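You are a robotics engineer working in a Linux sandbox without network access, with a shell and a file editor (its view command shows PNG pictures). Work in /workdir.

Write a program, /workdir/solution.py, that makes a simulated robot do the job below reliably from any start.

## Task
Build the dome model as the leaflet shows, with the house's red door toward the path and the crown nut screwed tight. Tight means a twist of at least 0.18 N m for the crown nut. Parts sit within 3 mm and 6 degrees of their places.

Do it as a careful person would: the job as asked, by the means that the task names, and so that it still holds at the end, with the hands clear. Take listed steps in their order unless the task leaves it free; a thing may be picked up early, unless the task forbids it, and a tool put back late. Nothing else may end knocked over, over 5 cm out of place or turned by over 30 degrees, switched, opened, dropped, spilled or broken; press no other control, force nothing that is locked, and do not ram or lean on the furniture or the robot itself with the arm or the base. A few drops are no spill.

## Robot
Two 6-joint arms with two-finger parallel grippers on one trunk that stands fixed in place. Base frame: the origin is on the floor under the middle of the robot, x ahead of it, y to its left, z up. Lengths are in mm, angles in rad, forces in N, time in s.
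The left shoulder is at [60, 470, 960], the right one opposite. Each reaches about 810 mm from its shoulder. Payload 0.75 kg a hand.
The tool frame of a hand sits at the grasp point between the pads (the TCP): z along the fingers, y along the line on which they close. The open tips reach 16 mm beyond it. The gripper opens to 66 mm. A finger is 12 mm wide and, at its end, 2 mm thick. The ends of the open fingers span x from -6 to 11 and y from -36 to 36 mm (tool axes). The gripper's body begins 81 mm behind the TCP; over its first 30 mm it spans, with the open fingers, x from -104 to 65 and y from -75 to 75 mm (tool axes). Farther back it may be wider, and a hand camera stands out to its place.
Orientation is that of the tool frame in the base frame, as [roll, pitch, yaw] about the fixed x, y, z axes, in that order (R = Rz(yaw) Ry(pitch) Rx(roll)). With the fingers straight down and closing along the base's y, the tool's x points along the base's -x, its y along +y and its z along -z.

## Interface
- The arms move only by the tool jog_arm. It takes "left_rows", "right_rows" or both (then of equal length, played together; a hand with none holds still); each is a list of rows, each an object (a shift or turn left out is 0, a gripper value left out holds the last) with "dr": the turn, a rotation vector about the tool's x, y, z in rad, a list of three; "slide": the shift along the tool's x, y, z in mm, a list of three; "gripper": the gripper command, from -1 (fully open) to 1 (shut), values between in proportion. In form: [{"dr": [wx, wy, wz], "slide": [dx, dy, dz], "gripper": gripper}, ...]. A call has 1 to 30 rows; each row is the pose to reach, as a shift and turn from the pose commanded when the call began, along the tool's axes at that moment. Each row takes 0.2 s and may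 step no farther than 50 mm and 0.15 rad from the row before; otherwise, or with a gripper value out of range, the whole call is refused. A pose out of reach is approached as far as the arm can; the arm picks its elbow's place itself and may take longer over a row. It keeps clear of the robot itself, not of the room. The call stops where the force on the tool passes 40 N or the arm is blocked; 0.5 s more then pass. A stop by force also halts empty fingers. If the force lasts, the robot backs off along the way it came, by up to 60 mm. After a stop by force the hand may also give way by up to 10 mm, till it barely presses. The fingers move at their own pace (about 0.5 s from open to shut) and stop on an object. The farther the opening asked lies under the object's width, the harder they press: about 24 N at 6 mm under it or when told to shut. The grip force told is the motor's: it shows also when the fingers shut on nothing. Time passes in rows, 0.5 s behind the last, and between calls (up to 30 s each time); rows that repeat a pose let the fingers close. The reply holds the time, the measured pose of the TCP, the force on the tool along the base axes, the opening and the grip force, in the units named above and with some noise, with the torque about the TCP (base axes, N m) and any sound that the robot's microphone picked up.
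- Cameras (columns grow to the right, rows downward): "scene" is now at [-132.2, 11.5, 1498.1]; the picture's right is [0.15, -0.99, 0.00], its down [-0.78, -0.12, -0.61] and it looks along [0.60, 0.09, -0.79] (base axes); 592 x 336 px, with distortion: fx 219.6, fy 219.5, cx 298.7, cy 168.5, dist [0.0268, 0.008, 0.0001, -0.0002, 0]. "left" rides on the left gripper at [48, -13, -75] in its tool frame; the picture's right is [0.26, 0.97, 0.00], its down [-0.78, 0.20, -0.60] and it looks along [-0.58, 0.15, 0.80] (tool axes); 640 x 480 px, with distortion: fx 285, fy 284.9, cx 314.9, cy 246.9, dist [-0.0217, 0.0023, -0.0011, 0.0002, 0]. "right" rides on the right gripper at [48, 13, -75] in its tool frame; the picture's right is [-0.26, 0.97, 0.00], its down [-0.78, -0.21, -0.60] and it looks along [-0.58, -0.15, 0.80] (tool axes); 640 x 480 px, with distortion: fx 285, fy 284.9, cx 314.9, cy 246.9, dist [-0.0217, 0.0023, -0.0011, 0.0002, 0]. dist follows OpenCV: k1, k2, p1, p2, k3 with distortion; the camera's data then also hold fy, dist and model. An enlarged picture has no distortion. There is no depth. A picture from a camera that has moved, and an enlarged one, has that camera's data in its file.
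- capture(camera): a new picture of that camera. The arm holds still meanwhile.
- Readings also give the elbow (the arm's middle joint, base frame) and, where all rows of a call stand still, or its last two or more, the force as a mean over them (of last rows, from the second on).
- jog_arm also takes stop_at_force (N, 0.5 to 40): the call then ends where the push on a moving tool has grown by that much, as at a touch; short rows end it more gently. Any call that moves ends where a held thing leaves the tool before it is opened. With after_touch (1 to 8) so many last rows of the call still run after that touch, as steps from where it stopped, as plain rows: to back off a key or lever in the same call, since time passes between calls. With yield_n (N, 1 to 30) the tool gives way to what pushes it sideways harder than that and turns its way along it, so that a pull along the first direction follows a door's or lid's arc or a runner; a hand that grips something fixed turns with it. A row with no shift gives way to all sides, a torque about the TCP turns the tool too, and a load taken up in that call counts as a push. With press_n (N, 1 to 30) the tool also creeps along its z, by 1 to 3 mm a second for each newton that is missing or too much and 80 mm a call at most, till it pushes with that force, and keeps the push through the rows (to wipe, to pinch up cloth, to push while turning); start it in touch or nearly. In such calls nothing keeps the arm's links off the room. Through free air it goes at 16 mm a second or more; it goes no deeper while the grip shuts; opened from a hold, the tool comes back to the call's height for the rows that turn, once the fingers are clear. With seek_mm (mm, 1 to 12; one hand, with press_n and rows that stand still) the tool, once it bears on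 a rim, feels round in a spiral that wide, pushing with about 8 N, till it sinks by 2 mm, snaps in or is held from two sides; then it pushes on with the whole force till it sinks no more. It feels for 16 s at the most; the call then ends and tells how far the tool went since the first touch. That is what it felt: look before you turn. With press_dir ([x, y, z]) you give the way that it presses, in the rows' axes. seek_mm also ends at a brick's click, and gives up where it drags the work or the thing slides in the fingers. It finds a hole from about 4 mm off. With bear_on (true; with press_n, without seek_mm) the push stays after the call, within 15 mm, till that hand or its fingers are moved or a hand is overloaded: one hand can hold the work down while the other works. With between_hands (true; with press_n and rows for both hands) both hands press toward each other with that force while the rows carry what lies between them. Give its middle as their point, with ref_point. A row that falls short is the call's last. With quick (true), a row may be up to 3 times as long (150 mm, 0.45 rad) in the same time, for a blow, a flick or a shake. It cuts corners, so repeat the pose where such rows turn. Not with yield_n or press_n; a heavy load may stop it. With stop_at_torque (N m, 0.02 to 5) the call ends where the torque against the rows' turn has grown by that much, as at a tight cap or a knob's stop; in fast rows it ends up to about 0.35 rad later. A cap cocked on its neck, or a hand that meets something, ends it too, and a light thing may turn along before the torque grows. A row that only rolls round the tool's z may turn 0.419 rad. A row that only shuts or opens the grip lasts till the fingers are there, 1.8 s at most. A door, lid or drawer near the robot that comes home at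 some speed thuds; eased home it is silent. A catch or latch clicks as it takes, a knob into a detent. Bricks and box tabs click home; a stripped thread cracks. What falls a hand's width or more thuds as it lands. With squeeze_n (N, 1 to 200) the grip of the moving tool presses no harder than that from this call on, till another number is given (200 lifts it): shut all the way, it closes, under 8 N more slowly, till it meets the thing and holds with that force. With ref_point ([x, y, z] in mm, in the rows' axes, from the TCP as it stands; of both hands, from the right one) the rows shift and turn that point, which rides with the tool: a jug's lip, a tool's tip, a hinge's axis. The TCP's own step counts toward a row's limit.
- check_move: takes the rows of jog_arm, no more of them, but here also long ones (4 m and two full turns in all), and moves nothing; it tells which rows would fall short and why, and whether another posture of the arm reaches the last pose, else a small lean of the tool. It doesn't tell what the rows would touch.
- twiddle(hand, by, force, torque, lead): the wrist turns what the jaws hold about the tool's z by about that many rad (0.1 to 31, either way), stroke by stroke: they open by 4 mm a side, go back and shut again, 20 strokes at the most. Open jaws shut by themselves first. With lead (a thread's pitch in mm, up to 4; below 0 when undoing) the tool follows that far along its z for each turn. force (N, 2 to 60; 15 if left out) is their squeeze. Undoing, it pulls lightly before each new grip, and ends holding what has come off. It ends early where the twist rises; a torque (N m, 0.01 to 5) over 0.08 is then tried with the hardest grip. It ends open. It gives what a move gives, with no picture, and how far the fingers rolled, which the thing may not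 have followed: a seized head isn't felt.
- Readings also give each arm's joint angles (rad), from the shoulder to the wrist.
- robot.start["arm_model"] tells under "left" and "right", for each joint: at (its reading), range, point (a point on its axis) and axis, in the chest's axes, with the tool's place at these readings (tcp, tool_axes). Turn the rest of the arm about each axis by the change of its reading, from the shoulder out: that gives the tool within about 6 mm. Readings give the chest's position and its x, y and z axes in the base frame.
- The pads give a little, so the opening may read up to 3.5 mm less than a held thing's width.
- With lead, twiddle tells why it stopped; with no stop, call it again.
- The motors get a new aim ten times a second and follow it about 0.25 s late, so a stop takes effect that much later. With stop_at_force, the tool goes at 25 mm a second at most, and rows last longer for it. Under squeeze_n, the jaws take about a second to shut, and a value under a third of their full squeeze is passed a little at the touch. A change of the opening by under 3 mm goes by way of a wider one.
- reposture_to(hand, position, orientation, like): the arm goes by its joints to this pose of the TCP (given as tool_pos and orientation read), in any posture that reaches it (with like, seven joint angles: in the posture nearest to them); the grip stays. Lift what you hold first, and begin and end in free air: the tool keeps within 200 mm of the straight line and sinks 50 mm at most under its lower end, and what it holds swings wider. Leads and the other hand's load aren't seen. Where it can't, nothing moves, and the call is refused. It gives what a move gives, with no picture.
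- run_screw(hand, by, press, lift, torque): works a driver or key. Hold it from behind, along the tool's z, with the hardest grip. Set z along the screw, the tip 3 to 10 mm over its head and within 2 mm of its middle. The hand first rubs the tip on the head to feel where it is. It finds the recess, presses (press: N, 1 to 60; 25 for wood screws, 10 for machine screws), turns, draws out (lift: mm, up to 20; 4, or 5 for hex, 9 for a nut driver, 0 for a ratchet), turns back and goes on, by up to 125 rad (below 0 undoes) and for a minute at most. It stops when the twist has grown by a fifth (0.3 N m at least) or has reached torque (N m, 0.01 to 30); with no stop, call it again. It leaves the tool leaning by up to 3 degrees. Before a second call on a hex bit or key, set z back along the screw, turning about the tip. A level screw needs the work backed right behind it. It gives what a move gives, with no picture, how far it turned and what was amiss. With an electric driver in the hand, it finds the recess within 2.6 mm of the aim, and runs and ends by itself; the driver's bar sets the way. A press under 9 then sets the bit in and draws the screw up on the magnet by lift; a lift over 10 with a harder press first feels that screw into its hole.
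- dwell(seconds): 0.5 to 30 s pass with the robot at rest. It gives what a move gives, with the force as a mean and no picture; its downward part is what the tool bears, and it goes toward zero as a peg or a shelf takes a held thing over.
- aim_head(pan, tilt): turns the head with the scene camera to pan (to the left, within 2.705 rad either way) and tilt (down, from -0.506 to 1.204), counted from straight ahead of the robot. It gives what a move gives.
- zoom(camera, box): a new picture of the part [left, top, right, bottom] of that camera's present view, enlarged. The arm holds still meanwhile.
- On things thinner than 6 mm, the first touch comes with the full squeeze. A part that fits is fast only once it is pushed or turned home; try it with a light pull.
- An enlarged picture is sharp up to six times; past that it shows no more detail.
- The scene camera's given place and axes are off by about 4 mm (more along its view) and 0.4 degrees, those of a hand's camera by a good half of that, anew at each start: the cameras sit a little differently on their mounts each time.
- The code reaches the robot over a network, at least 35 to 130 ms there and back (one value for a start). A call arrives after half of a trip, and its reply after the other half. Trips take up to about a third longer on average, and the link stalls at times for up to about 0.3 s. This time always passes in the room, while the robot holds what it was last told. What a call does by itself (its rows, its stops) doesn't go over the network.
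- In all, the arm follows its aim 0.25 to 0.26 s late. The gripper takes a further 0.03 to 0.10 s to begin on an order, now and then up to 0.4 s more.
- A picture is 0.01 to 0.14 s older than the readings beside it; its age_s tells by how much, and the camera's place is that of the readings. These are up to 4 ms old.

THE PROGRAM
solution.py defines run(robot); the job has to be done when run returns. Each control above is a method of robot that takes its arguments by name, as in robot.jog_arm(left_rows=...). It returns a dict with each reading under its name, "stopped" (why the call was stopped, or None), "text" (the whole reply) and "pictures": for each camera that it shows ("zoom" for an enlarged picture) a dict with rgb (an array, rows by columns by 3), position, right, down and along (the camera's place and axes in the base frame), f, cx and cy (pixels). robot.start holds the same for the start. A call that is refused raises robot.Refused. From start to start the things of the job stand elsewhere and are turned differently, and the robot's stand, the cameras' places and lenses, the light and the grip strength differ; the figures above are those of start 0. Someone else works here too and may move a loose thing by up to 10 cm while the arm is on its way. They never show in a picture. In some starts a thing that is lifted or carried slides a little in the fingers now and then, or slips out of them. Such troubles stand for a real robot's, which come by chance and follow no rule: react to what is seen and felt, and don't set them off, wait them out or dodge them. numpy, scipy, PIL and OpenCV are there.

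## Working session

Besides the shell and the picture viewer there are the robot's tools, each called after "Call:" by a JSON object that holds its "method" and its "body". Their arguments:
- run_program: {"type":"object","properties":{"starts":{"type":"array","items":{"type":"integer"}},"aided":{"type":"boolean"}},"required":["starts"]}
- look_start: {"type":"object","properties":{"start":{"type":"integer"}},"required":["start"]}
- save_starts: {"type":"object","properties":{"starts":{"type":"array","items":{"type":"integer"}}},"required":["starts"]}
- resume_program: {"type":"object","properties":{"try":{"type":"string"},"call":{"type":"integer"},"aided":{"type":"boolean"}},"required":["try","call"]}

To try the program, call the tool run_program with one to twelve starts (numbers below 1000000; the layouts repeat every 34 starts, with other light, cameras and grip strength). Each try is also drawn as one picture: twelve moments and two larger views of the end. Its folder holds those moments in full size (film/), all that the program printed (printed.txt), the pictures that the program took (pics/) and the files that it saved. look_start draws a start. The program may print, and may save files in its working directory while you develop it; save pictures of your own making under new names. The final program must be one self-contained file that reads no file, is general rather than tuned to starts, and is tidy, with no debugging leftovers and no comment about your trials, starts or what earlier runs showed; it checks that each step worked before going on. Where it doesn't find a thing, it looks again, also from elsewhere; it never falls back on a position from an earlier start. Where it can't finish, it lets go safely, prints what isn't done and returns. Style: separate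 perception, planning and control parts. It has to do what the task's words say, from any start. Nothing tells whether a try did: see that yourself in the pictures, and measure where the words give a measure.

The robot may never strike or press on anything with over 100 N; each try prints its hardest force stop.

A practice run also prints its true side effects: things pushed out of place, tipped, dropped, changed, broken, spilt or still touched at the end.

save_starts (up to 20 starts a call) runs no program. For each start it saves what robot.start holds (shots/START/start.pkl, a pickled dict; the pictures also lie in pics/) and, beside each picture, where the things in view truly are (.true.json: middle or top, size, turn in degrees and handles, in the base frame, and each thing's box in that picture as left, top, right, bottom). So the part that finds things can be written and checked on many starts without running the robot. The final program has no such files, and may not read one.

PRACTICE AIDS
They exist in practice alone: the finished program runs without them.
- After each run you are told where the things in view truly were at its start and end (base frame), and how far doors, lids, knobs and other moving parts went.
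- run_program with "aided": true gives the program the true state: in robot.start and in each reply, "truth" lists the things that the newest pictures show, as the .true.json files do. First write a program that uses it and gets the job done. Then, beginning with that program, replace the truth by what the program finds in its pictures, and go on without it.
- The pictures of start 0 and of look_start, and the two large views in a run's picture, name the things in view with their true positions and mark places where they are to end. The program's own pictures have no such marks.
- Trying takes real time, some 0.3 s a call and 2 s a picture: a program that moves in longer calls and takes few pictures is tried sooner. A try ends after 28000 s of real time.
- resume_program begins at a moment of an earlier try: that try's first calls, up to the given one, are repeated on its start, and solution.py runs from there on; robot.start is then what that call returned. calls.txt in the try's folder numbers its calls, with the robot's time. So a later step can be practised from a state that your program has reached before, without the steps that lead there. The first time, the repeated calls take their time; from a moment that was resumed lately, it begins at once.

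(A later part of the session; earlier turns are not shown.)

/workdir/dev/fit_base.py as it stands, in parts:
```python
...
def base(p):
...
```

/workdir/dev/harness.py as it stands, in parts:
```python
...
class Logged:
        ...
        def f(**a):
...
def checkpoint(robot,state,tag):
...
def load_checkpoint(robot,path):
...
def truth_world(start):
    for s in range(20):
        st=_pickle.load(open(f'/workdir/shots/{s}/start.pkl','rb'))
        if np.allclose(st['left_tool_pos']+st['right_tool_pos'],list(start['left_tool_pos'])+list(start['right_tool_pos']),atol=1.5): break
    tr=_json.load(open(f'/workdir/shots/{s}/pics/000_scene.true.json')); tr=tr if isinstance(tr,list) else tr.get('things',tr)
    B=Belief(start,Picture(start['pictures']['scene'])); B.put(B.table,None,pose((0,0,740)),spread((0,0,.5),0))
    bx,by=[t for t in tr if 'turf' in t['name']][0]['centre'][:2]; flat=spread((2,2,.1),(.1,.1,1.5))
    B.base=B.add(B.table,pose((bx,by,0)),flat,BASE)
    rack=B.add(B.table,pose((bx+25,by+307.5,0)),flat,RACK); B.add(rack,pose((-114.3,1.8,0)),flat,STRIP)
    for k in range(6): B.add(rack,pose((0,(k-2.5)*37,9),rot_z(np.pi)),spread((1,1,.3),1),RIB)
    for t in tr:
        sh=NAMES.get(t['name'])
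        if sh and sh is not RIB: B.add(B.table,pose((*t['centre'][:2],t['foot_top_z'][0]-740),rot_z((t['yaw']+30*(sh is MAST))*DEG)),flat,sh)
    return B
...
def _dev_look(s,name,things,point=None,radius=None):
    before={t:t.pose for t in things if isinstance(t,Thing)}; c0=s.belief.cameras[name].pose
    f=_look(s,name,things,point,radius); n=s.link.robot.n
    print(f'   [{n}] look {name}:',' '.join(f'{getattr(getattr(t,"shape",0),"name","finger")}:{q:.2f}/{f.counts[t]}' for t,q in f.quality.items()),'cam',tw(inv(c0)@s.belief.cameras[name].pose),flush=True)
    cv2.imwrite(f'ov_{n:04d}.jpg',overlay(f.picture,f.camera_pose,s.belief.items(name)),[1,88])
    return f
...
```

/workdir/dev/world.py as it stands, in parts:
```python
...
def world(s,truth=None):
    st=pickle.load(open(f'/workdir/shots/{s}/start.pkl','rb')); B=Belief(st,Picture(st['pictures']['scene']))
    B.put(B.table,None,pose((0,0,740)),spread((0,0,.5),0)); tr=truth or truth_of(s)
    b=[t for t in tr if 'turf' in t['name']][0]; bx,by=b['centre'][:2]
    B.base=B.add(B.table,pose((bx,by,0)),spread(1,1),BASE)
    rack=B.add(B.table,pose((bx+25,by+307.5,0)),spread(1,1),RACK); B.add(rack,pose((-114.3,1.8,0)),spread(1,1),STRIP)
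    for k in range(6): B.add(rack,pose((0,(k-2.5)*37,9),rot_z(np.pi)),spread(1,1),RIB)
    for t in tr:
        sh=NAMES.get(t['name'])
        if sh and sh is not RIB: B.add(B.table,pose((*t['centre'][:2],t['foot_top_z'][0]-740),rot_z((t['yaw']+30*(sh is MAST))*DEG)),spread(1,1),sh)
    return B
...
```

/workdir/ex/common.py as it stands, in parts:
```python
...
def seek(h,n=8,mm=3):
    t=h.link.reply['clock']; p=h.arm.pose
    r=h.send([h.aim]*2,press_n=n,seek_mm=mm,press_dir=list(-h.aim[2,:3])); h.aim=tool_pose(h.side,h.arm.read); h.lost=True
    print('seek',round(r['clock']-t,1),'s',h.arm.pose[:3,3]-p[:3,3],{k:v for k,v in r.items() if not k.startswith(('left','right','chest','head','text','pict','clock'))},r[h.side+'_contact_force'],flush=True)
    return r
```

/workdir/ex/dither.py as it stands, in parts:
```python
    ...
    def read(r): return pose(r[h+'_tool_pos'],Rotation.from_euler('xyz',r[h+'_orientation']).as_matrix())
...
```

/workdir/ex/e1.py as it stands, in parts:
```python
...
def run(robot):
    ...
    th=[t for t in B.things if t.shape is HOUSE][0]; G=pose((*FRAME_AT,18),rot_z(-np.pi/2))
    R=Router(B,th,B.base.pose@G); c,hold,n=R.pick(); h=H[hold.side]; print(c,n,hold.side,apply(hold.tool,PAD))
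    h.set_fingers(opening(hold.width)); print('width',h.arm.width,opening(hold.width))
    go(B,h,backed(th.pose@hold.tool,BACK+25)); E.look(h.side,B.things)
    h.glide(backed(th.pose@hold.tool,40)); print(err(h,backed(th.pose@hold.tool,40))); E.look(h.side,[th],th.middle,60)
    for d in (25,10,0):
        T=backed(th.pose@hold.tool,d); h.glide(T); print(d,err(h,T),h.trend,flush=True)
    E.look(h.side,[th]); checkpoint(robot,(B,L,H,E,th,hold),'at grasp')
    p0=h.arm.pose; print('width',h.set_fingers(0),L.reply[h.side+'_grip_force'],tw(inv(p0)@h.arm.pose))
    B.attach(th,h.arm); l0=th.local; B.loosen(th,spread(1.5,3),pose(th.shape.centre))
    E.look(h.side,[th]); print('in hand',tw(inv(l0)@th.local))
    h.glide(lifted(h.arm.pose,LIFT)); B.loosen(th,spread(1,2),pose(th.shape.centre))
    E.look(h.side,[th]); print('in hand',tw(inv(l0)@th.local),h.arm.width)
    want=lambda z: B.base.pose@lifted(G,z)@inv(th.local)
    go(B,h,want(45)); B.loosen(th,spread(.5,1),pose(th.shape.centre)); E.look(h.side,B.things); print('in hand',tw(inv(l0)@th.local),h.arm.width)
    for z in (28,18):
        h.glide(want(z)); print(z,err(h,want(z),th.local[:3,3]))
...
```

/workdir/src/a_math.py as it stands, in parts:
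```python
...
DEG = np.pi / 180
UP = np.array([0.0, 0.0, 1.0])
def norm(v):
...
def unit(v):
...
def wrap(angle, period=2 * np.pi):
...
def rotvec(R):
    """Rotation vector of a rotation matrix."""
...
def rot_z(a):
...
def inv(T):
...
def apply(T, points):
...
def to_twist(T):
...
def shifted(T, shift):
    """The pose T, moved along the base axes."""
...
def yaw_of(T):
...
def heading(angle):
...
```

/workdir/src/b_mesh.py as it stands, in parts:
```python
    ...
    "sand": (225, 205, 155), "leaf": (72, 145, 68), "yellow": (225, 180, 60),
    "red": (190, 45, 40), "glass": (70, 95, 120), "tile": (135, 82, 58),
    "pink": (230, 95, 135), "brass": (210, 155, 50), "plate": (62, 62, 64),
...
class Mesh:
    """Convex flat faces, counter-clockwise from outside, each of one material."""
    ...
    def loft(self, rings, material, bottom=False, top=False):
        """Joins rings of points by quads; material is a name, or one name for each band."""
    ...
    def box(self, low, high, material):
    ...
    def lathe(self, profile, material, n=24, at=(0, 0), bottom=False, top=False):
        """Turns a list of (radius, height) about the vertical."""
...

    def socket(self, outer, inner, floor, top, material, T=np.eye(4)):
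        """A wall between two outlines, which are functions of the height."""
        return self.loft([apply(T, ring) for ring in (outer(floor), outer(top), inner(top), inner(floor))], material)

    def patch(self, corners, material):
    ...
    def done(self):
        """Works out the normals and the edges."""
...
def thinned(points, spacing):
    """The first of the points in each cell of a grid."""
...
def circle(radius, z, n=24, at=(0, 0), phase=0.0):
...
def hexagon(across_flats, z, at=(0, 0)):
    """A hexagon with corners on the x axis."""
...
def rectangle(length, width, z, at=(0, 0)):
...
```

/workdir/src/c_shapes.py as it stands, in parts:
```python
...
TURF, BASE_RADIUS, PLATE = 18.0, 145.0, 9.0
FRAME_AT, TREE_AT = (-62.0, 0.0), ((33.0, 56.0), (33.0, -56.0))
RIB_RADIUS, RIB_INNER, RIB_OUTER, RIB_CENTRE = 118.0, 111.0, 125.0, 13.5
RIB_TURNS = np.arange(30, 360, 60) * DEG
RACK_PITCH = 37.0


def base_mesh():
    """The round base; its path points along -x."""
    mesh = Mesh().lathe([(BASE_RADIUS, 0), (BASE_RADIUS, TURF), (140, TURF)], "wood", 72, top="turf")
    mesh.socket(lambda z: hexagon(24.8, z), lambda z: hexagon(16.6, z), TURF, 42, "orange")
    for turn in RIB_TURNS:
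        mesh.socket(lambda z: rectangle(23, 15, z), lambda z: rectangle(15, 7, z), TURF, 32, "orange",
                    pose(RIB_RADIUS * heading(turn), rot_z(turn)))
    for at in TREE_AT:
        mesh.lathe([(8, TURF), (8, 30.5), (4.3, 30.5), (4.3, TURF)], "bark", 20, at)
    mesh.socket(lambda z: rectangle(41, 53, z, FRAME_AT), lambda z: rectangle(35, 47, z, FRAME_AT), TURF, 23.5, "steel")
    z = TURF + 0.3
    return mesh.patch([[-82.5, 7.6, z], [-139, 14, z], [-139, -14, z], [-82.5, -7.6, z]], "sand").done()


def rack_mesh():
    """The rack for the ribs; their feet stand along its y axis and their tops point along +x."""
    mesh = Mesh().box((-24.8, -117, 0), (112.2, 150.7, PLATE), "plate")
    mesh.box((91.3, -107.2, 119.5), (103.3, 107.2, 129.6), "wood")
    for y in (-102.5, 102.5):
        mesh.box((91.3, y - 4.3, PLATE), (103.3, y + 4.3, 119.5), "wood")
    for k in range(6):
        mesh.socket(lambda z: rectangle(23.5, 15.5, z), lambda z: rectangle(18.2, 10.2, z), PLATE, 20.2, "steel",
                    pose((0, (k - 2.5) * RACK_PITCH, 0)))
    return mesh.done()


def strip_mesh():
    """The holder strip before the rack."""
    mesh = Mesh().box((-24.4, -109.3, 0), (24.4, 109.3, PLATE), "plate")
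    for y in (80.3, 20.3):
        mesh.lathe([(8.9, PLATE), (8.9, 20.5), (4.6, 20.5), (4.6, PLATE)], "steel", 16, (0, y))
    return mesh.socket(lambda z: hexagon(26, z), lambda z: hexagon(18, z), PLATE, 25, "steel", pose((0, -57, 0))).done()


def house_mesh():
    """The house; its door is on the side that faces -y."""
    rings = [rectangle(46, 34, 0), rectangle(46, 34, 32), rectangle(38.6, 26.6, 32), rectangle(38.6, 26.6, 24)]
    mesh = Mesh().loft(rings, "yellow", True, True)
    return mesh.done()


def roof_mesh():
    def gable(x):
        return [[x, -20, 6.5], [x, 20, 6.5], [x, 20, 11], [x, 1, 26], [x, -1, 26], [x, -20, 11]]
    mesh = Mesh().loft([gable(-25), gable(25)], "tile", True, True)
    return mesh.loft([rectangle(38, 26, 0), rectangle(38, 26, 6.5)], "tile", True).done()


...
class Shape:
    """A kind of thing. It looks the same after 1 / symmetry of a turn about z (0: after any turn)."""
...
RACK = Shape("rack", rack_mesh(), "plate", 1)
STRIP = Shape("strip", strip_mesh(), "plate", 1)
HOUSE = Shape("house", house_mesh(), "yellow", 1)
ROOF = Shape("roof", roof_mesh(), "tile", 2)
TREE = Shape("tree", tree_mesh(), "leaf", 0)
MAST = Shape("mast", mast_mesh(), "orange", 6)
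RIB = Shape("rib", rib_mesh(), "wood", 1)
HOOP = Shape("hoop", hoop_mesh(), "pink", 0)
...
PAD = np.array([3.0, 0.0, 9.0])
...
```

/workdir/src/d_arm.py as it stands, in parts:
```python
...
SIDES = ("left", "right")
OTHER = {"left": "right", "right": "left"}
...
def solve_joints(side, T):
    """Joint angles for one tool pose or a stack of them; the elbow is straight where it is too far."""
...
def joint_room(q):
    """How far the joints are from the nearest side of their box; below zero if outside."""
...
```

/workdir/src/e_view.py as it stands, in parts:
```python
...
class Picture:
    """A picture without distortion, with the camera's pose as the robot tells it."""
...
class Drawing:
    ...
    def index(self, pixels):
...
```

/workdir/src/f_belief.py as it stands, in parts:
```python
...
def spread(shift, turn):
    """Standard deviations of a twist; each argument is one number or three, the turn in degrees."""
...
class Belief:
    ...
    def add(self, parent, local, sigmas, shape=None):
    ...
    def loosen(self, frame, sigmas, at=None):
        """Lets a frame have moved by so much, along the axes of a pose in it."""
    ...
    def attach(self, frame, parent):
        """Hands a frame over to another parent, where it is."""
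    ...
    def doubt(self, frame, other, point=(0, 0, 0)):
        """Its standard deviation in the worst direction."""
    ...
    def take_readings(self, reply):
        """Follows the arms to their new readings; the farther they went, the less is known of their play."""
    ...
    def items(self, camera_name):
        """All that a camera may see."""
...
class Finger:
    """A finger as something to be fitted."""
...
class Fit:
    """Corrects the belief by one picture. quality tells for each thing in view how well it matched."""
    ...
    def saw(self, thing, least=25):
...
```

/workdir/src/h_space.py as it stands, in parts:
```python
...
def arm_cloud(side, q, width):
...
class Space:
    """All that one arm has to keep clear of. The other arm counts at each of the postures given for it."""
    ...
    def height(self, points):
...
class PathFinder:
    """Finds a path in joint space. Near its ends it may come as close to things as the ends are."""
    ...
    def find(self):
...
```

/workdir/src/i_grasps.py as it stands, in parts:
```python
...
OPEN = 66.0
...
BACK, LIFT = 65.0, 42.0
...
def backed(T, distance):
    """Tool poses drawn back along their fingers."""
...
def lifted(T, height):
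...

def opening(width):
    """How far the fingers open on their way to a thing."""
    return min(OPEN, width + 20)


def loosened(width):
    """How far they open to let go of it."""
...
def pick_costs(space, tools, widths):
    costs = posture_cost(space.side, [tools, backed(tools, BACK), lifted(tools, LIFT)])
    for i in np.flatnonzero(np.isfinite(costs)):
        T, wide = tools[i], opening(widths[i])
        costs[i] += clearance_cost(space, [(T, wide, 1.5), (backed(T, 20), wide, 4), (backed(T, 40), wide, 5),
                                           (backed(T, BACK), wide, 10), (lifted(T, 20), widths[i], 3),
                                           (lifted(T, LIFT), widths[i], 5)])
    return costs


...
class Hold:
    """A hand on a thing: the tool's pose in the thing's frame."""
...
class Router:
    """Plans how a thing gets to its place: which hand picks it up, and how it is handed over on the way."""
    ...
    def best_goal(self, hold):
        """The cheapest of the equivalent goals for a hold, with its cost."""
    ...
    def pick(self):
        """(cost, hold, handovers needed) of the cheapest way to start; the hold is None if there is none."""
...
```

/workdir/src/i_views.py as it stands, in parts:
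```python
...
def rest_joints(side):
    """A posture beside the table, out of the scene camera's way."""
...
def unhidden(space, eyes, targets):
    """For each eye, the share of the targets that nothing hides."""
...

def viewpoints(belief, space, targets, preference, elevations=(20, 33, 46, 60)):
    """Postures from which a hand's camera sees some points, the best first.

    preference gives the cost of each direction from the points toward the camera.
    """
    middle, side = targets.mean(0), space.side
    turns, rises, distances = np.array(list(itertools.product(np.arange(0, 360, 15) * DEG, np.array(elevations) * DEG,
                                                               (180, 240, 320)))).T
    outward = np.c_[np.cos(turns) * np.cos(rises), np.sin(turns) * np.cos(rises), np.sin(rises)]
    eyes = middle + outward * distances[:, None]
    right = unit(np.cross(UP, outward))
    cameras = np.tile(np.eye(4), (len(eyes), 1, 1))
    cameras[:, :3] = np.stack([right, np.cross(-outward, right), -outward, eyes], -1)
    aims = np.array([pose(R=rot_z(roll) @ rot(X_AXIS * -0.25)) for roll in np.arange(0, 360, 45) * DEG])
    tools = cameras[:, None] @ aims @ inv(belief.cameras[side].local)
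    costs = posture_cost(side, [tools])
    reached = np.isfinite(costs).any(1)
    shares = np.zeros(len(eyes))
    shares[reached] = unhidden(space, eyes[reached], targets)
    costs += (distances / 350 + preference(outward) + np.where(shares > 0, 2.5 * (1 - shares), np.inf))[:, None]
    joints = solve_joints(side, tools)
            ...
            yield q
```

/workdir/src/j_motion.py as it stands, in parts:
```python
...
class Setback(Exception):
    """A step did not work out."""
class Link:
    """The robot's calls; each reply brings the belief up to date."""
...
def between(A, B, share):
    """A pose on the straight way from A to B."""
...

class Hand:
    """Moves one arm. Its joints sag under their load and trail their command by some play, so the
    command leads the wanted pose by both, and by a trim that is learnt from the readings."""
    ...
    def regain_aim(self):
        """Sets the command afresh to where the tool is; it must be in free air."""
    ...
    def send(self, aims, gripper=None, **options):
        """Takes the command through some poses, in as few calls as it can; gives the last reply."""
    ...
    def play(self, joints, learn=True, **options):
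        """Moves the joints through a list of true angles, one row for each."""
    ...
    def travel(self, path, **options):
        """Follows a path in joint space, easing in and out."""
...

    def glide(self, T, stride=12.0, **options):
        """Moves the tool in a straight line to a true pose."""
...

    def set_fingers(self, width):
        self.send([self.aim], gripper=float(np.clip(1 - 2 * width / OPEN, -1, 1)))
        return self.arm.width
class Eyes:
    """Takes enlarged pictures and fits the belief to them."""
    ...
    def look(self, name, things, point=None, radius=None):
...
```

```bash
cd /workdir && python3 - <<'P'
p='src/b_mesh.py'; s=open(p).read()
s=s.replace('''    def socket(self, outer, inner, floor, top, material, T=np.eye(4)):
        """A wall between two outlines, which are functions of the height."""
        return self.loft([apply(T, ring) for ring in (outer(floor), outer(top), inner(top), inner(floor))], material)
''','''    def socket(self, outline, wall, floor, top, material, T=np.eye(4), chamfer=1.5):
        """A wall round a hole with a chamfer; outline(margin, height) gives the hole grown by a margin."""
        rings = outline(wall, floor), outline(wall, top), outline(chamfer, top), outline(0, top - chamfer), outline(0, floor)
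        return self.loft([apply(T, ring) for ring in rings], material)
''')
s=s.replace('"red": (190, 45, 40), "glass": (70, 95, 120)','"red": (178, 68, 60), "glass": (75, 72, 64)')
s+='''

def round_hole(radius):
    return lambda margin, z: circle(radius + margin, z, 20)


def hex_hole(across_flats):
    return lambda margin, z: hexagon(across_flats + 2 * margin, z)


def square_hole(length, width):
    return lambda margin, z: rectangle(length + 2 * margin, width + 2 * margin, z)
'''
open(p,'w').write(s)
p='src/c_shapes.py'; s=open(p).read()
a=s.index('def base_mesh'); b=s.index('def roof_mesh')
s=s[:a]+'''def base_mesh():
    """The round base; its path points along -x."""
    mesh = Mesh().lathe([(BASE_RADIUS, 0), (BASE_RADIUS, TURF), (140, TURF)], "wood", 72, top="turf")
    mesh.socket(hex_hole(16.8), 4, TURF, 42, "orange")
    for turn in RIB_TURNS:
        mesh.socket(square_hole(14.8, 6.8), 4, TURF, 32, "orange", pose(RIB_RADIUS * heading(turn), rot_z(turn)))
    for at in TREE_AT:
        mesh.socket(round_hole(4.4), 3.6, TURF, 30.5, "bark", pose((*at, 0)))
    mesh.socket(square_hole(34.8, 46.8), 3, TURF, 23.5, "steel", pose((*FRAME_AT, 0)))
    z = TURF + 0.3
    return mesh.patch([[-82.5, 7.6, z], [-139, 14, z], [-139, -14, z], [-82.5, -7.6, z]], "sand").done()


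def rack_mesh():
    """The rack, with the holder strip before it. The ribs stand along its y axis, their tops toward +x."""
    mesh = Mesh()
    for low, high in RACK_PLATES:
        mesh.box((*low, 0), (*high, PLATE), "plate")
    mesh.box((91.3, -107.2, 119.5), (103.3, 107.2, 129.6), "wood")
    for y in (-102.5, 102.5):
        mesh.box((91.3, y - 4.3, PLATE), (103.3, y + 4.3, 119.5), "wood")
    for k in range(6):
        mesh.socket(square_hole(15.5, 7.5), 4, PLATE, 20.5, "steel", pose((0, (k - 2.5) * RACK_PITCH, 0)))
    for y in (82.1, 22.1):
        mesh.socket(round_hole(4.8), 4, PLATE, 20.5, "steel", pose((-114.3, y, 0)))
    return mesh.socket(hex_hole(18), 4, PLATE, 25, "steel", pose((-114.3, -55.2, 0))).done()


def house_mesh():
    """The house; its door is on the side that faces -y."""
    outline = square_hole(38.8, 26.8)
    rings = [outline(3.6, 0), outline(3.6, 32), outline(1.5, 32), outline(0, 30.5), outline(0, 25)]
    mesh = Mesh().loft(rings, "yellow", True, True)
    for x0, x1, z0, z1, material in ((-5.5, 5.5, 7, 25.5, "red"), (10.3, 18.4, 16.2, 24.3, "glass"),
                                     (-18.4, -10.3, 16.2, 24.3, "glass")):
        mesh.patch([[x0, -17.3, z0], [x1, -17.3, z0], [x1, -17.3, z1], [x0, -17.3, z1]], material)
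    return mesh.done()


'''+s[b:]
s=s.replace('RACK_PITCH = 37.0\n','RACK_PITCH = 37.0\nRACK_PLATES = (((-24.8, -117), (112.2, 150.7)), ((-138.7, -107.5), (-89.9, 111.1)))\n')
s=s.replace('STRIP = Shape("strip", strip_mesh(), "plate", 1)\n','')
open(p,'w').write(s)
for p in ('dev/harness.py','dev/world.py'):
    s=open(p).read(); s=s.replace("; B.add(rack,pose((-114.3,1.8,0)),flat,STRIP)","").replace("; B.add(rack,pose((-114.3,1.8,0)),spread(1,1),STRIP)",""); open(p,'w').write(s)
p='src/j_motion.py'; s=open(p).read()
a=s.index('    def glide('); b=s.index('    def set_fingers')
s=s[:a]+'''    def line(self, start, T, stride):
        """Joint angles along the straight way between two true poses."""
        change = to_twist(inv(start) @ T)
        count = int(max(norm(change[:3]) / stride, norm(change[3:]) / 0.06)) + 1
        joints = solve_joints(self.side, np.array([between(start, T, (k + 1) / count) for k in range(count)]))
        if joint_room(joints).min() < -0.12:
            raise Setback(f"the {self.side} arm does not reach there")
        return joints

    def glide(self, T, stride=12.0, **options):
        """Moves the tool in a straight line to a true pose."""
        self.play(self.line(self.arm.pose, T, stride), **options)

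    def run_up(self, start, T):
        """Goes back to a start and comes from there, so that all joints end on the same side of their play."""
        first, last = solve_joints(self.side, np.array([start, T]))
        short = np.abs(last - first) < 0.006
        first = np.where(short, last - 0.006 * np.where(self.trend < 0, -1, 1), first)
        self.play([first, first, *np.linspace(first, last, 4)[1:]])

    def nudge(self, shift, stride=12.0, **options):
        """Shifts the command along the base axes without turning it."""
        count = int(norm(shift) / stride) + 1
        return self.send([shifted(self.aim, np.multiply(shift, (k + 1) / count)) for k in range(count)], **options)

'''+s[b:]
s=s.replace('''gripper=float(np.clip(1 - 2 * width / OPEN, -1, 1)))''','gripper=finger_command(width))')
s=s.replace('''class Hand:
''','''def finger_command(width):
    return float(np.clip(1 - 2 * width / OPEN, -1, 1))


class Hand:
''')
open(p,'w').write(s)
p='src/i_grasps.py'; s=open(p).read()
s=s.replace('''def opening(width):''','''def doorstep(T):
    """Where a hand stops to look on its way to a grasp."""
    return lifted(backed(T, BACK), 25)


def opening(width):''')
s=s.replace('''[tools, backed(tools, BACK), lifted(tools, LIFT)])
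    for i in np.flatnonzero(np.isfinite(costs)):
        T, wide = tools[i], opening''','''[tools, doorstep(tools), lifted(tools, LIFT)])
    for i in np.flatnonzero(np.isfinite(costs)):
        T, wide = tools[i], opening''').replace("(backed(T, BACK), wide, 10)","(doorstep(T), wide, 14)")
open(p,'w').write(s)
P
cat > src/k_skills.py <<'EOF'
# =============================================================================
# Control: picking up, handing over and setting in
# =============================================================================

def note(*words):
    pass


class Place:
    """Where a part goes: its pose in another thing, and how far above this it meets the rim."""

    def __init__(self, name, shape, parent, local, entry):
        self.name, self.shape, self.parent, self.local, self.entry = name, shape, parent, local, entry

    @property
    def pose(self):
        return self.parent.pose @ self.local

    def offset(self, thing):
        """The pose of a thing against this place, but for the thing's symmetry."""
        T = inv(self.pose) @ thing.pose
        period = 2 * np.pi / (thing.shape.symmetry or 3600)
        return T @ pose(R=rot_z(wrap(yaw_of(T), period) - yaw_of(T)))

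    def misfit(self, thing):
        """How far a thing's middle is from its place, and by how many degrees it is turned."""
        T, centre = self.offset(thing), thing.shape.centre
        return norm(apply(T, centre) - centre), norm(rotvec(T)) / DEG


class Skills:
    """What the two hands can do."""

    def __init__(self, link, eyes):
        self.link, self.eyes, self.belief = link, eyes, link.belief
        self.hands = {side: Hand(link, side) for side in SIDES}

    # -- getting about ---------------------------------------------------------

    def path(self, hand, goal, width):
        load = hand.load
        cloud = None if load is None else apply(load.local, thinned(load.shape.cloud, 9.0))
        space = Space(self.belief, hand.side, [self.belief.arms[OTHER[hand.side]].joints])
        return PathFinder(space, hand.arm.joints, goal, width, cloud).find()

    def move(self, hand, goal, width=None):
        """Takes an arm through free air to some joint angles; its fingers may open or close on the way."""
        if hand.lost:
            hand.regain_aim()
        path = self.path(hand, goal, max(width or 0, hand.arm.width))
        if path is None and self.hands[OTHER[hand.side]].load is None and self.rest(OTHER[hand.side]):
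            path = self.path(hand, goal, max(width or 0, hand.arm.width))
        if path is None:
            raise Setback(f"no way for the {hand.side} arm")
        hand.travel(path, **({} if width is None else {"gripper": finger_command(width)}))
        self.check_hold(hand)

    def rest(self, side):
        """Takes an arm to its rest posture; tells whether it had to move."""
        hand, goal = self.hands[side], rest_joints(side)
        if np.abs(hand.arm.joints - goal).max() < 0.1:
            return False
        if hand.lost:
            hand.regain_aim()
        path = self.path(hand, goal, hand.arm.width)
        if path is None:
            raise Setback(f"no way to rest the {side} arm")
        hand.travel(path)
        return True

    def make_room(self, side, tools):
        """Rests the other arm if it is near any of these tool poses."""
        other = self.belief.arms[OTHER[side]]
        mine = np.concatenate([arm_cloud(side, solve_joints(side, T), OPEN) for T in tools])
        if cKDTree(mine).query(arm_cloud(other.side, other.joints, OPEN))[0].min() < 70:
            self.rest(other.side)

    def home_in(self, hand, goal, start, miss, tries=5):
        """Brings the tool to a pose; while miss(error of the pose) is over one, it takes a new run-up."""
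        hand.glide(goal)
        for _ in range(tries):
            note("   home_in", to_twist(inv(hand.arm.pose) @ goal) * (1, 1, 1, 57, 57, 57), miss(inv(hand.arm.pose) @ goal))
            if miss(inv(hand.arm.pose) @ goal) <= 1:
                break
            hand.run_up(start, goal)
        return miss(inv(hand.arm.pose) @ goal)

    # -- holding ---------------------------------------------------------------

    def check_hold(self, hand):
        thing = hand.load
        if thing is not None and hand.arm.width < 2:
            self.belief.attach(thing, self.belief.table)
            thing.lost = True
            raise Setback(f"the {thing.shape.name} slipped out of the fingers")

    def slacken(self, thing, shift, turn):
        """Allows for a thing having moved in the fingers, most easily round the line between them."""
        sigmas = spread((shift, 0.5 * shift, shift), (0.5 * turn, turn, 0.5 * turn))
        self.belief.loosen(thing, sigmas, inv(thing.local) @ pose(PAD))

    def see_load(self, hand, shift=1.0, turn=2.0, more=()):
        """Measures how a thing lies in the fingers."""
        thing = hand.load
        for scale in (1, 4):
            self.slacken(thing, shift * scale, turn * scale)
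            if self.eyes.look(hand.side, [thing, *more]).saw(thing):
                return True
        return False

    def close_on(self, hand, thing, hold):
        """From the doorstep of a grasp: looks, closes in and shuts the fingers."""
        def goal():
            return thing.pose @ hold.tool

        def miss(error):
            x, y, z = apply(error, PAD) - PAD
            return max(abs(y) / 1.5, abs(x) / 2.5, abs(z) / 2.0)

        hand.glide(backed(goal(), 40), 20)
        hand.glide(backed(goal(), 22))
        self.belief.loosen(thing, spread(0.7, 0.7))
        if not self.eyes.look(hand.side, [thing], apply(goal(), PAD), 75).saw(thing):
            hand.glide(doorstep(goal()), 20)
            raise Setback(f"lost sight of the {thing.shape.name}")
        self.home_in(hand, goal(), backed(goal(), 16), miss, 3)
        width = hand.set_fingers(0)
        note("   grip", width, hold.width, self.link.reply[hand.side + "_grip_force"])
        return width

    def pick_up(self, thing, hold):
        hand, belief = self.hands[hold.side], self.belief
        T = thing.pose @ hold.tool
        self.make_room(hand.side, [T, doorstep(T), lifted(T, 80)])
        self.move(hand, solve_joints(hand.side, doorstep(T)), opening(hold.width))
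        belief.loosen(thing, spread((2, 2, 0.2), (0.2, 0.2, 2)))
        if not self.eyes.look(hand.side, belief.things).saw(thing, 14):
            raise Setback(f"the {thing.shape.name} is not where it was")
        self.close_on(hand, thing, hold)
        belief.attach(thing, hand.arm)
        self.check_hold(hand)
        before = thing.local
        hand.glide(lifted(hand.arm.pose, LIFT), 7)
        self.check_hold(hand)
        self.see_load(hand, 1.5, 3)
        note("   in hand", to_twist(inv(before) @ thing.local) * (1, 1, 1, 57, 57, 57))

    def let_go(self, hand, width):
        """Opens the fingers and draws them back."""
        hand.set_fingers(loosened(width))
        hand.glide(backed(hand.arm.pose, BACK), learn=False)

    def hand_over(self, giver, hold, meeting):
        thing, taker, belief = giver.load, self.hands[hold.side], self.belief
        self.make_room(giver.side, [meeting @ inv(thing.local)])
        self.move(giver, solve_joints(giver.side, meeting @ inv(thing.local)))
        self.see_load(giver, 0.5, 1)
        self.move(taker, solve_joints(taker.side, backed(thing.pose @ hold.tool, BACK)), opening(hold.width))
        if not self.eyes.look(taker.side, belief.things).saw(thing, 14):
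            raise Setback(f"the {taker.side} hand does not see the {thing.shape.name}")
        self.close_on(taker, thing, hold)
        belief.attach(thing, taker.arm)
        before = thing.local
        self.let_go(giver, giver.arm.width)
        self.check_hold(taker)
        self.see_load(taker, 1.5, 3)
        note("   in hand", to_twist(inv(before) @ thing.local) * (1, 1, 1, 57, 57, 57))

    # -- setting in ------------------------------------------------------------

    def post_watcher(self, hand, place, goal):
        """Puts the free hand where its camera sees the mouth of a place from another side than the working one."""
        belief, side, thing = self.belief, OTHER[hand.side], hand.load
        T = goal @ inv(thing.local)
        postures = solve_joints(hand.side, np.array([T, lifted(T, place.entry + 30), backed(T, BACK)]))
        targets = apply(goal, [(0, 0, place.entry + 3), (0, 0, place.entry + 14)])
        own = unit((T @ belief.cameras[hand.side].local)[:3, 3] - targets[0])
        space = Space(belief, side, postures)
        sight = Space(belief, side, postures[:1], skip=[thing, place.parent])
        for q in itertools.islice(viewpoints(belief, space, sight, targets, lambda u: 1.5 * (u @ own) ** 2), 4):
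            path = self.path(self.hands[side], q, OPEN)
            if path is not None:
                self.move(self.hands[side], q, OPEN)
                return side
        self.rest(side)
        return "scene"

    def measure(self, hand, watcher, place):
        """Measures the held thing against its place with two cameras; tells whether one saw both."""
        thing, seen = hand.load, False
        things = list(dict.fromkeys([thing, place.parent, self.belief.base]))
        for name, radius in ((hand.side, None), (watcher, max(0.8 * thing.shape.radius, 42))):
            middle = None if radius is None else (apply(place.pose, UP * place.entry) + thing.middle) / 2
            fit = self.eyes.look(name, things, middle, radius)
            seen |= fit.saw(thing) and any(fit.saw(other) for other in things[1:])
        return seen

    def jolted(self):
        """Allows for the loose base having been pushed."""
        self.belief.loosen(self.belief.base, spread((1, 1, 0), (0, 0, 0.5)))

    def set_in(self, hand, place, goal):
        thing, belief = hand.load, self.belief
        local = inv(place.parent.pose) @ goal

        def tool(height):
            return lifted(place.parent.pose @ local, height) @ inv(thing.local)

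        def foot():
            return (inv(place.parent.pose @ local) @ thing.pose)[:3, 3]

        def miss(error):
            x, y, z = foot()
            return max(np.hypot(x, y) / 0.9, norm(rotvec(error)) / (1.3 * DEG), abs(z - low) / 2.5)

        self.make_room(hand.side, [tool(0), tool(90)])
        self.move(hand, solve_joints(hand.side, tool(place.entry + 32)))
        self.see_load(hand, 0.5, 1, [belief.base])
        watcher = self.post_watcher(hand, place, goal)
        self.eyes.look(watcher, belief.things)
        hand.glide(tool(place.entry + 18))
        self.slacken(thing, 0.3, 0.5)
        self.measure(hand, watcher, place)
        low = place.entry + 3.0
        self.home_in(hand, tool(low), tool(low + 15), miss, 6)
        note("   foot", foot(), "doubt", belief.doubt(thing, place.parent))
        hand.nudge((0, 0, -min(foot()[2] + 1, 9)), 3)
        note("   foot", foot(), self.link.reply[hand.side + "_contact_force"])
        hand.nudge((0, 0, -foot()[2] - 2), 3)
        note("   foot", foot(), self.link.reply[hand.side + "_contact_force"])
        for k in range(4):
            self.slacken(thing, 0.7, 2)
            self.jolted()
            self.measure(hand, watcher, place)
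            x, y, z = foot()
            note("   seen foot", foot(), place.misfit(thing), self.link.reply[hand.side + "_contact_force"])
            if z < 1.5:
                break
            side = place.pose[:3, :3] @ (-x, -y, 0) if np.allclose(local, place.local) else goal[:3, :3] @ (-x, -y, 0)
            hand.nudge(side + 1.5 * unit(side) * (np.hypot(x, y) > 0.4) - UP * min(z, 3), 2)
        belief.attach(thing, place.parent)
        self.let_go(hand, hand.arm.width)
        belief.loosen(thing, spread(1.0, 1.5), pose(thing.shape.centre))
        self.jolted()
        for name in (hand.side, watcher):
            self.eyes.look(name, [thing, place.parent, belief.base][:2 + (place.parent is not belief.base)], thing.middle, thing.shape.radius + 35)
        note("   placed", to_twist(place.offset(thing)) * (1, 1, 1, 57, 57, 57), place.misfit(thing))
EOF
python3 - <<'P'
p='/workdir/src/i_views.py'; s=open(p).read()
s=s.replace("def viewpoints(belief, space, targets,","def viewpoints(belief, space, sight, targets,").replace("unhidden(space, eyes[reached]","unhidden(sight, eyes[reached]").replace("    preference gives","    The arm keeps clear of space, the view of sight. preference gives")
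open(p,'w').write(s)
p='/workdir/dev/harness.py'; s=open(p).read()
s=s.replace("    cv2.imwrite(f'ov_{n:04d}.jpg'","    _pickle.dump((n,name,f.camera_pose,[(t.shape.name,t.pose,f.quality.get(t)) for t in s.belief.things],{k:(a.joints,a.width) for k,a in s.belief.arms.items()}),open('looks.pkl','ab'))\n    cv2.imwrite(f'ov_{n:04d}.jpg'")
s+='''
def note(*w): print(*w,flush=True)
'''
open(p,'w').write(s)
P
cat > ex/e3.py <<'EOF'
def places(B,done):
    b=B.base
    yield Place('house',HOUSE,b,pose((*FRAME_AT,TURF),rot_z(-np.pi/2)),5.5)
    yield Place('roof',ROOF,done['house'],pose((0,0,25.5)),6.5)
    for k,a in enumerate(TREE_AT[::-1]): yield Place(f'tree{k}',TREE,b,pose((*a,TURF)),12.5)
    yield Place('mast',MAST,b,pose((0,0,TURF)),24)
    for a in (330,30,270,90,210,150): yield Place(f'rib{a}',RIB,b,pose(118*heading(a*DEG)+TURF*UP,rot_z(a*DEG)),14)
    yield Place('hoop',HOOP,b,pose((0,0,102)),12)
def do_part(S,place,done):
    B=S.belief; print('=====',place.name,flush=True)
    c=[t for t in B.things if t.shape is place.shape and t not in done.values()]; th=min(c,key=lambda t:t.pose[1,3])
    R=Router(B,th,place.pose); cost,hold,n=R.pick(); print('route',cost,n,hold.side,apply(hold.tool,PAD),hold.width)
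    S.pick_up(th,hold); hand=S.hands[hold.side]
    while True:
        R=Router(B,th,place.pose); now=Hold(hand.side,inv(th.local),hold.width); c,goal=R.best_goal(now)
        if n<=0 and np.isfinite(c): break
        c,hold,T=(R.two_handovers if n==2 else R.one_handover)(now); n-=1; print('handover',c,apply(hold.tool,PAD),hold.width)
        S.hand_over(hand,hold,T); hand=S.hands[hold.side]
    S.set_in(hand,place,goal); done[place.name]=th
def begin(robot):
    start=robot.start; B=truth_world(start); L=Link(robot,B,start); E=Eyes(L,{k:Picture(v) for k,v in start['pictures'].items()}); S=Skills(L,E)
    for s in SIDES: Fit(B,s,E.lenses[s]).run([Finger(B.arms[s],k) for k in(1,-1)])
    for s in SIDES: S.rest(s)
    E.look('scene',B.things,B.base.pose[:3,3],400)
    return S,{}
CK=None; UPTO='mast'
def run(robot):
    robot=Logged(robot)
    if CK: S,done=load_checkpoint(robot,CK); S.belief.take_readings(robot.start)
    else: S,done=begin(robot)
    for place in places(S.belief,done):
        if place.name in done: continue
        do_part(S,place,done); checkpoint(robot,(S,done),place.name)
        if place.name==UPTO: break
EOF
dev/mk.sh dev/harness.py ex/e3.py
```

```text
2102 solution.py
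```

Call:
{"method": "run_program", "body": {"starts": [8,3]}}

```text
start 8: the program ran to its end; ended at 239 s after 169 calls; force stops 0; side effects: none; picture: runs/016_start8/film.png
truly, at the start (base frame, mm): plywood rib middle [495.0, 500.0, 818.0], turned 180.0 degrees; plywood rib middle [495.0, 463.0, 818.0], turned 180.0 degrees; plywood rib middle [495.0, 426.0, 818.0], turned 180.0 degrees; plywood rib middle [495.0, 389.0, 818.0], turned 180.0 degrees; plywood rib middle [495.0, 352.0, 818.0], turned 180.0 degrees; plywood rib middle [495.0, 315.0, 818.0], turned 180.0 degrees; model tree middle [403.0, 308.0, 770.0], turned -65.0 degrees; model tree middle [311.0, 322.0, 779.0], turned -115.0 degrees; dome mast middle [353.0, 566.0, 816.0], turned 150.0 degrees; model house middle [359.0, -291.0, 756.0], turned 33.0 degrees; house roof middle [333.0, -127.0, 753.0], turned 17.0 degrees; pink hoop middle [555.0, -284.0, 746.0], turned 77.0 degrees; crown nut middle [525.0, -104.0, 748.0], turned 13.0 degrees; round turf base middle [420.0, 100.0, 761.0], turned -90.0 degrees; leaflet middle [744.0, 128.0, 873.0], turned -83.0 degrees
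truly, at the end (base frame, mm): plywood rib middle [495.0, 500.0, 818.0], turned 180.0 degrees; plywood rib middle [495.0, 463.0, 818.0], turned 180.0 degrees; plywood rib middle [495.0, 426.0, 818.0], turned 180.0 degrees; plywood rib middle [495.0, 389.0, 818.0], turned 180.0 degrees; plywood rib middle [495.0, 352.0, 818.0], turned 180.0 degrees; plywood rib middle [495.0, 315.0, 818.0], turned 180.0 degrees; model tree middle [453.0, 44.0, 788.0], turned -91.0 degrees; model tree middle [454.0, 156.0, 788.0], turned -135.0 degrees; dome mast middle [420.0, 100.0, 834.0], turned -150.0 degrees; model house middle [359.0, 100.0, 774.0], turned -90.0 degrees; house roof middle [359.0, 100.0, 796.0], turned 90.0 degrees; pink hoop middle [555.0, -284.0, 746.0], turned 77.0 degrees; crown nut middle [525.0, -104.0, 748.0], turned 13.0 degrees; round turf base middle [420.0, 100.0, 761.0], turned -90.0 degrees; leaflet middle [744.0, 128.0, 873.0], turned -83.0 degrees
6] look left: mast:0.48/105 cam [-0.02  0.31  0.82 -0.    0.    0.01]
   in hand [ 0.61 -0.08  0.13 -0.36 -0.47  0.84]
   [140] look left: base:0.73/200 mast:0.55/108 cam [-0.15  1.29  0.45 -0.14 -0.06 -0.05]
   [142] look right: base:0.65/292 rack:0.56/158 mast:0.50/87 roof:0.67/28 tree:0.57/27 tree:0.40/23 nut:0.73/21 house:0.50/20 rib:0.44/17 cam [-1.09 -0.48 -0.54  0.08  0.08 -0.1 ]
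   [144] look left: base:0.71/238 mast:0.51/109 cam [-0.04  0.57  0.09  0.01  0.01  0.01]
   [145] look right: base:0.60/250 mast:0.52/175 cam [-0.44  0.26  0.22  0.02  0.01  0.01]
   home_in [ 0.14 -0.3  -1.41  0.08 -0.12 -0.05] 1.1998115476693711
   home_in [ 1.23  0.74 -1.42  0.27 -0.23  0.03] 1.8369562065200638
   home_in [ 1.49  1.16  2.76 -0.49  0.31  0.34] 2.203420728488398
   home_in [-2.43 -2.01 -0.6   0.59 -0.14 -0.14] 3.2850785513612117
   home_in [ 1.37  1.39 -0.97 -0.39  0.26  0.04] 2.8034385813560996
   home_in [-0.05 -0.81 -0.79  0.06 -0.3   0.01] 1.0079783907703286
   foot [ 0.82 -0.49 26.67] doubt 0.8473952923365604
   foot [ 0.51  0.15 20.54] [-2.4, 5.8, 4.6]
   foot [-1.47  3.89  4.59] [-2.1, 3.4, 8.8]
   [155] look left: base:0.67/279 mast:0.38/91 cam [-0.76  0.53  0.   -0.03  0.01 -0.07]
   [156] look right: base:0.53/228 mast:0.52/143 cam [ 0.    0.53  0.23 -0.01  0.03 -0.01]
   seen foot [ 0.27 -0.49  5.98] (7.1463519551151515, 3.549356419448638) [-2.1, 3.4, 8.8]
   [158] look left: base:0.67/278 mast:0.38/92 cam [-0.04  0.33 -0.16  0.01  0.01 -0.04]
   [159] look right: base:0.54/229 mast:0.50/134 cam [-0.    0.56  0.12  0.01  0.01 -0.  ]
   seen foot [ 0.26 -0.47  4.17] (5.725400305246907, 3.486149825403643) [-4.9, 7.4, 10.7]
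   [161] look left: base:0.63/285 mast:0.38/90 cam [ 0.02  0.31  0.1  -0.    0.01 -0.04]
   [162] look right: base:0.53/225 mast:0.49/132 cam [ 0.14  0.51  0.18 -0.    0.01  0.  ]
   seen foot [ 0.29 -0.5   1.92] (4.528753170912062, 3.6162564186980286) [-11.6, 13.3, 16.7]
   [164] look left: base:0.61/283 mast:0.38/86 cam [-0.25  0.44  0.11 -0.01  0.   -0.04]
   [165] look right: base:0.50/227 mast:0.51/138 cam [ 0.07  0.56  0.17 -0.   -0.01  0.  ]
   seen foot [ 0.25 -0.57  0.47] (4.138724693177223, 3.5957573020499773) [-17.1, 18.1, 21.3]
   [168] look left: base:0.69/276 mast:0.57/130 cam [-0.14  0.76 -0.06  0.   -0.01 -0.07]
   [169] look right: base:0.63/260 mast:0.57/172 cam [-0.14  0.27  0.02  0.   -0.02  0.03]
   placed [-0.16 -0.06  0.7   0.1   0.3  -0.12] (0.7661798630150921, 0.3424845008649607)
== checkpoint 169 mast

start 3: the program crashed; ended at 112 s after 71 calls; force stops 0; side effects: none; picture: runs/016_start3/film.png
truly, at the start (base frame, mm): plywood rib middle [645.0, 400.0, 818.0], turned -180.0 degrees; plywood rib middle [645.0, 363.0, 818.0], turned -180.0 degrees; plywood rib middle [645.0, 326.0, 818.0], turned -180.0 degrees; plywood rib middle [645.0, 289.0, 818.0], turned -180.0 degrees; plywood rib middle [645.0, 252.0, 818.0], turned -180.0 degrees; plywood rib middle [645.0, 215.0, 818.0], turned -180.0 degrees; model tree middle [545.0, 293.0, 770.0], turned 172.0 degrees; model tree middle [549.0, 194.0, 770.0], turned -164.0 degrees; dome mast middle [636.0, 521.0, 816.0], turned 146.0 degrees; model house middle [486.0, -495.0, 756.0], turned 4.0 degrees; house roof middle [414.0, -268.0, 753.0], turned 119.0 degrees; pink hoop middle [588.0, -303.0, 746.0], turned -90.0 degrees; crown nut middle [416.0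, -402.0, 748.0], turned -17.0 degrees; round turf base middle [570.0, 0.0, 761.0], turned -90.0 degrees
truly, at the end (base frame, mm): plywood rib middle [645.0, 400.0, 818.0], turned -180.0 degrees; plywood rib middle [645.0, 363.0, 818.0], turned -180.0 degrees; plywood rib middle [645.0, 326.0, 818.0], turned -180.0 degrees; plywood rib middle [645.0, 289.0, 818.0], turned -180.0 degrees; plywood rib middle [645.0, 252.0, 818.0], turned -180.0 degrees; plywood rib middle [645.0, 215.0, 818.0], turned -180.0 degrees; model tree middle [545.0, 293.0, 770.0], turned 172.0 degrees; model tree middle [549.0, 194.0, 770.0], turned -164.0 degrees; dome mast middle [636.0, 521.0, 816.0], turned 146.0 degrees; model house middle [508.0, -1.0, 774.0], turned -89.0 degrees; house roof middle [508.0, -1.0, 796.0], turned -89.0 degrees; pink hoop middle [588.0, -303.0, 746.0], turned -90.0 degrees; crown nut middle [416.0, -402.0, 748.0], turned -17.0 degrees; round turf base middle [570.0, 0.0, 761.0], turned -90.0 degrees; leaflet middle [908.0, -100.0, 873.0], turned -86.0 degrees
oof
route 0.6458323213374424 0 right [ 0.  0. 16.] 50.0
   [42] look right: hoop:0.72/126 base:0.65/79 roof:0.79/72 nut:0.48/47 cam [-0.4  -0.24 -0.53  0.05 -0.48  0.07]
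   [45] look right: roof:0.82/106 cam [-0.02 -0.23 -0.02  0.01 -0.02  0.  ]
   home_in [ 0.57  1.1   2.12  0.15  0.13 -0.04] 1.058233081027515
   home_in [-0.29 -0.33 -1.38 -0.21 -0.05  0.51] 0.689689192801767
   grip 49.0 50.0 30.9
   [50] look right: roof:0.80/90 cam [-0.36 -0.23 -0.08  0.   -0.01  0.  ]
   in hand [ 0.62 -0.27 -0.35  0.16  0.17 -0.25]
   [55] look right: base:0.69/279 roof:0.72/89 cam [ 0.58 -0.74 -0.39  0.07  0.03 -0.03]
   [58] look left: base:0.58/279 hoop:0.74/171 roof:0.69/30 house:0.53/25 nut:0.50/12 cam [ 1.47 -1.86 -0.82 -0.02 -0.02 -0.16]
   [60] look right: base:0.70/281 roof:0.72/90 cam [ 0.53 -0.62 -0.3  -0.   -0.   -0.04]
   [61] look left: base:0.42/276 roof:0.54/138 house:0.59/58 cam [ 1.76 -2.1  -0.54  0.    0.04 -0.03]
   home_in [ 1.8   1.67  0.93 -0.19  0.2   0.13] 2.993595014392837
   home_in [-0.51 -0.7   1.25 -0.3  -0.23 -0.35] 0.6878194389161176
   foot [ 0.61 -0.1  10.85] doubt 0.6487612004056833
   foot [ 0.18 -0.92 -0.45] [-7.3, -10.7, 3.1]
   foot [-0.   -0.38 -0.44] [0.2, 0.3, 3.1]
   [66] look right: base:0.70/291 roof:0.72/88 cam [ 0.66 -0.62 -0.23 -0.   -0.01 -0.01]
   [67] look left: base:0.41/237 roof:0.67/139 house:0.64/34 cam [ 1.92 -1.91 -0.54 -0.03  0.03 -0.01]
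   seen foot [ 0.61 -0.09 -0.36] (0.6979852417276836, 0.1326713352593228) [0.2, 0.3, 3.1]
   [70] look right: base:0.69/285 roof:0.70/148 cam [ 1.08 -0.86  0.32 -0.04  0.06  0.04]
   [71] look left: base:0.61/254 roof:0.68/117 house:0.61/23 cam [ 2.05 -1.53 -0.67 -0.   -0.01  0.02]
   placed [ 0.57 -0.17 -0.22 -0.33 -0.07 -0.03] (0.6008912236268485, 0.34305855910249217)
== checkpoint 71 roof
===== tree0
Traceback (most recent call last):
  File "solution.py", line 2101, in run
    do_part(S,place,done); checkpoint(robot,(S,done),place.name)
    ~~~~~~~^^^^^^^^^^^^^^
  File "solution.py", line 2080, in do_part
    R=Router(B,th,place.pose); cost,hold,n=R.pick(); print('route',cost,n,hold.side,apply(hold.tool,PAD),hold.width)
                                                                          ^^^^^^^^^
AttributeError: 'NoneType' object has no attribute 'side'
```

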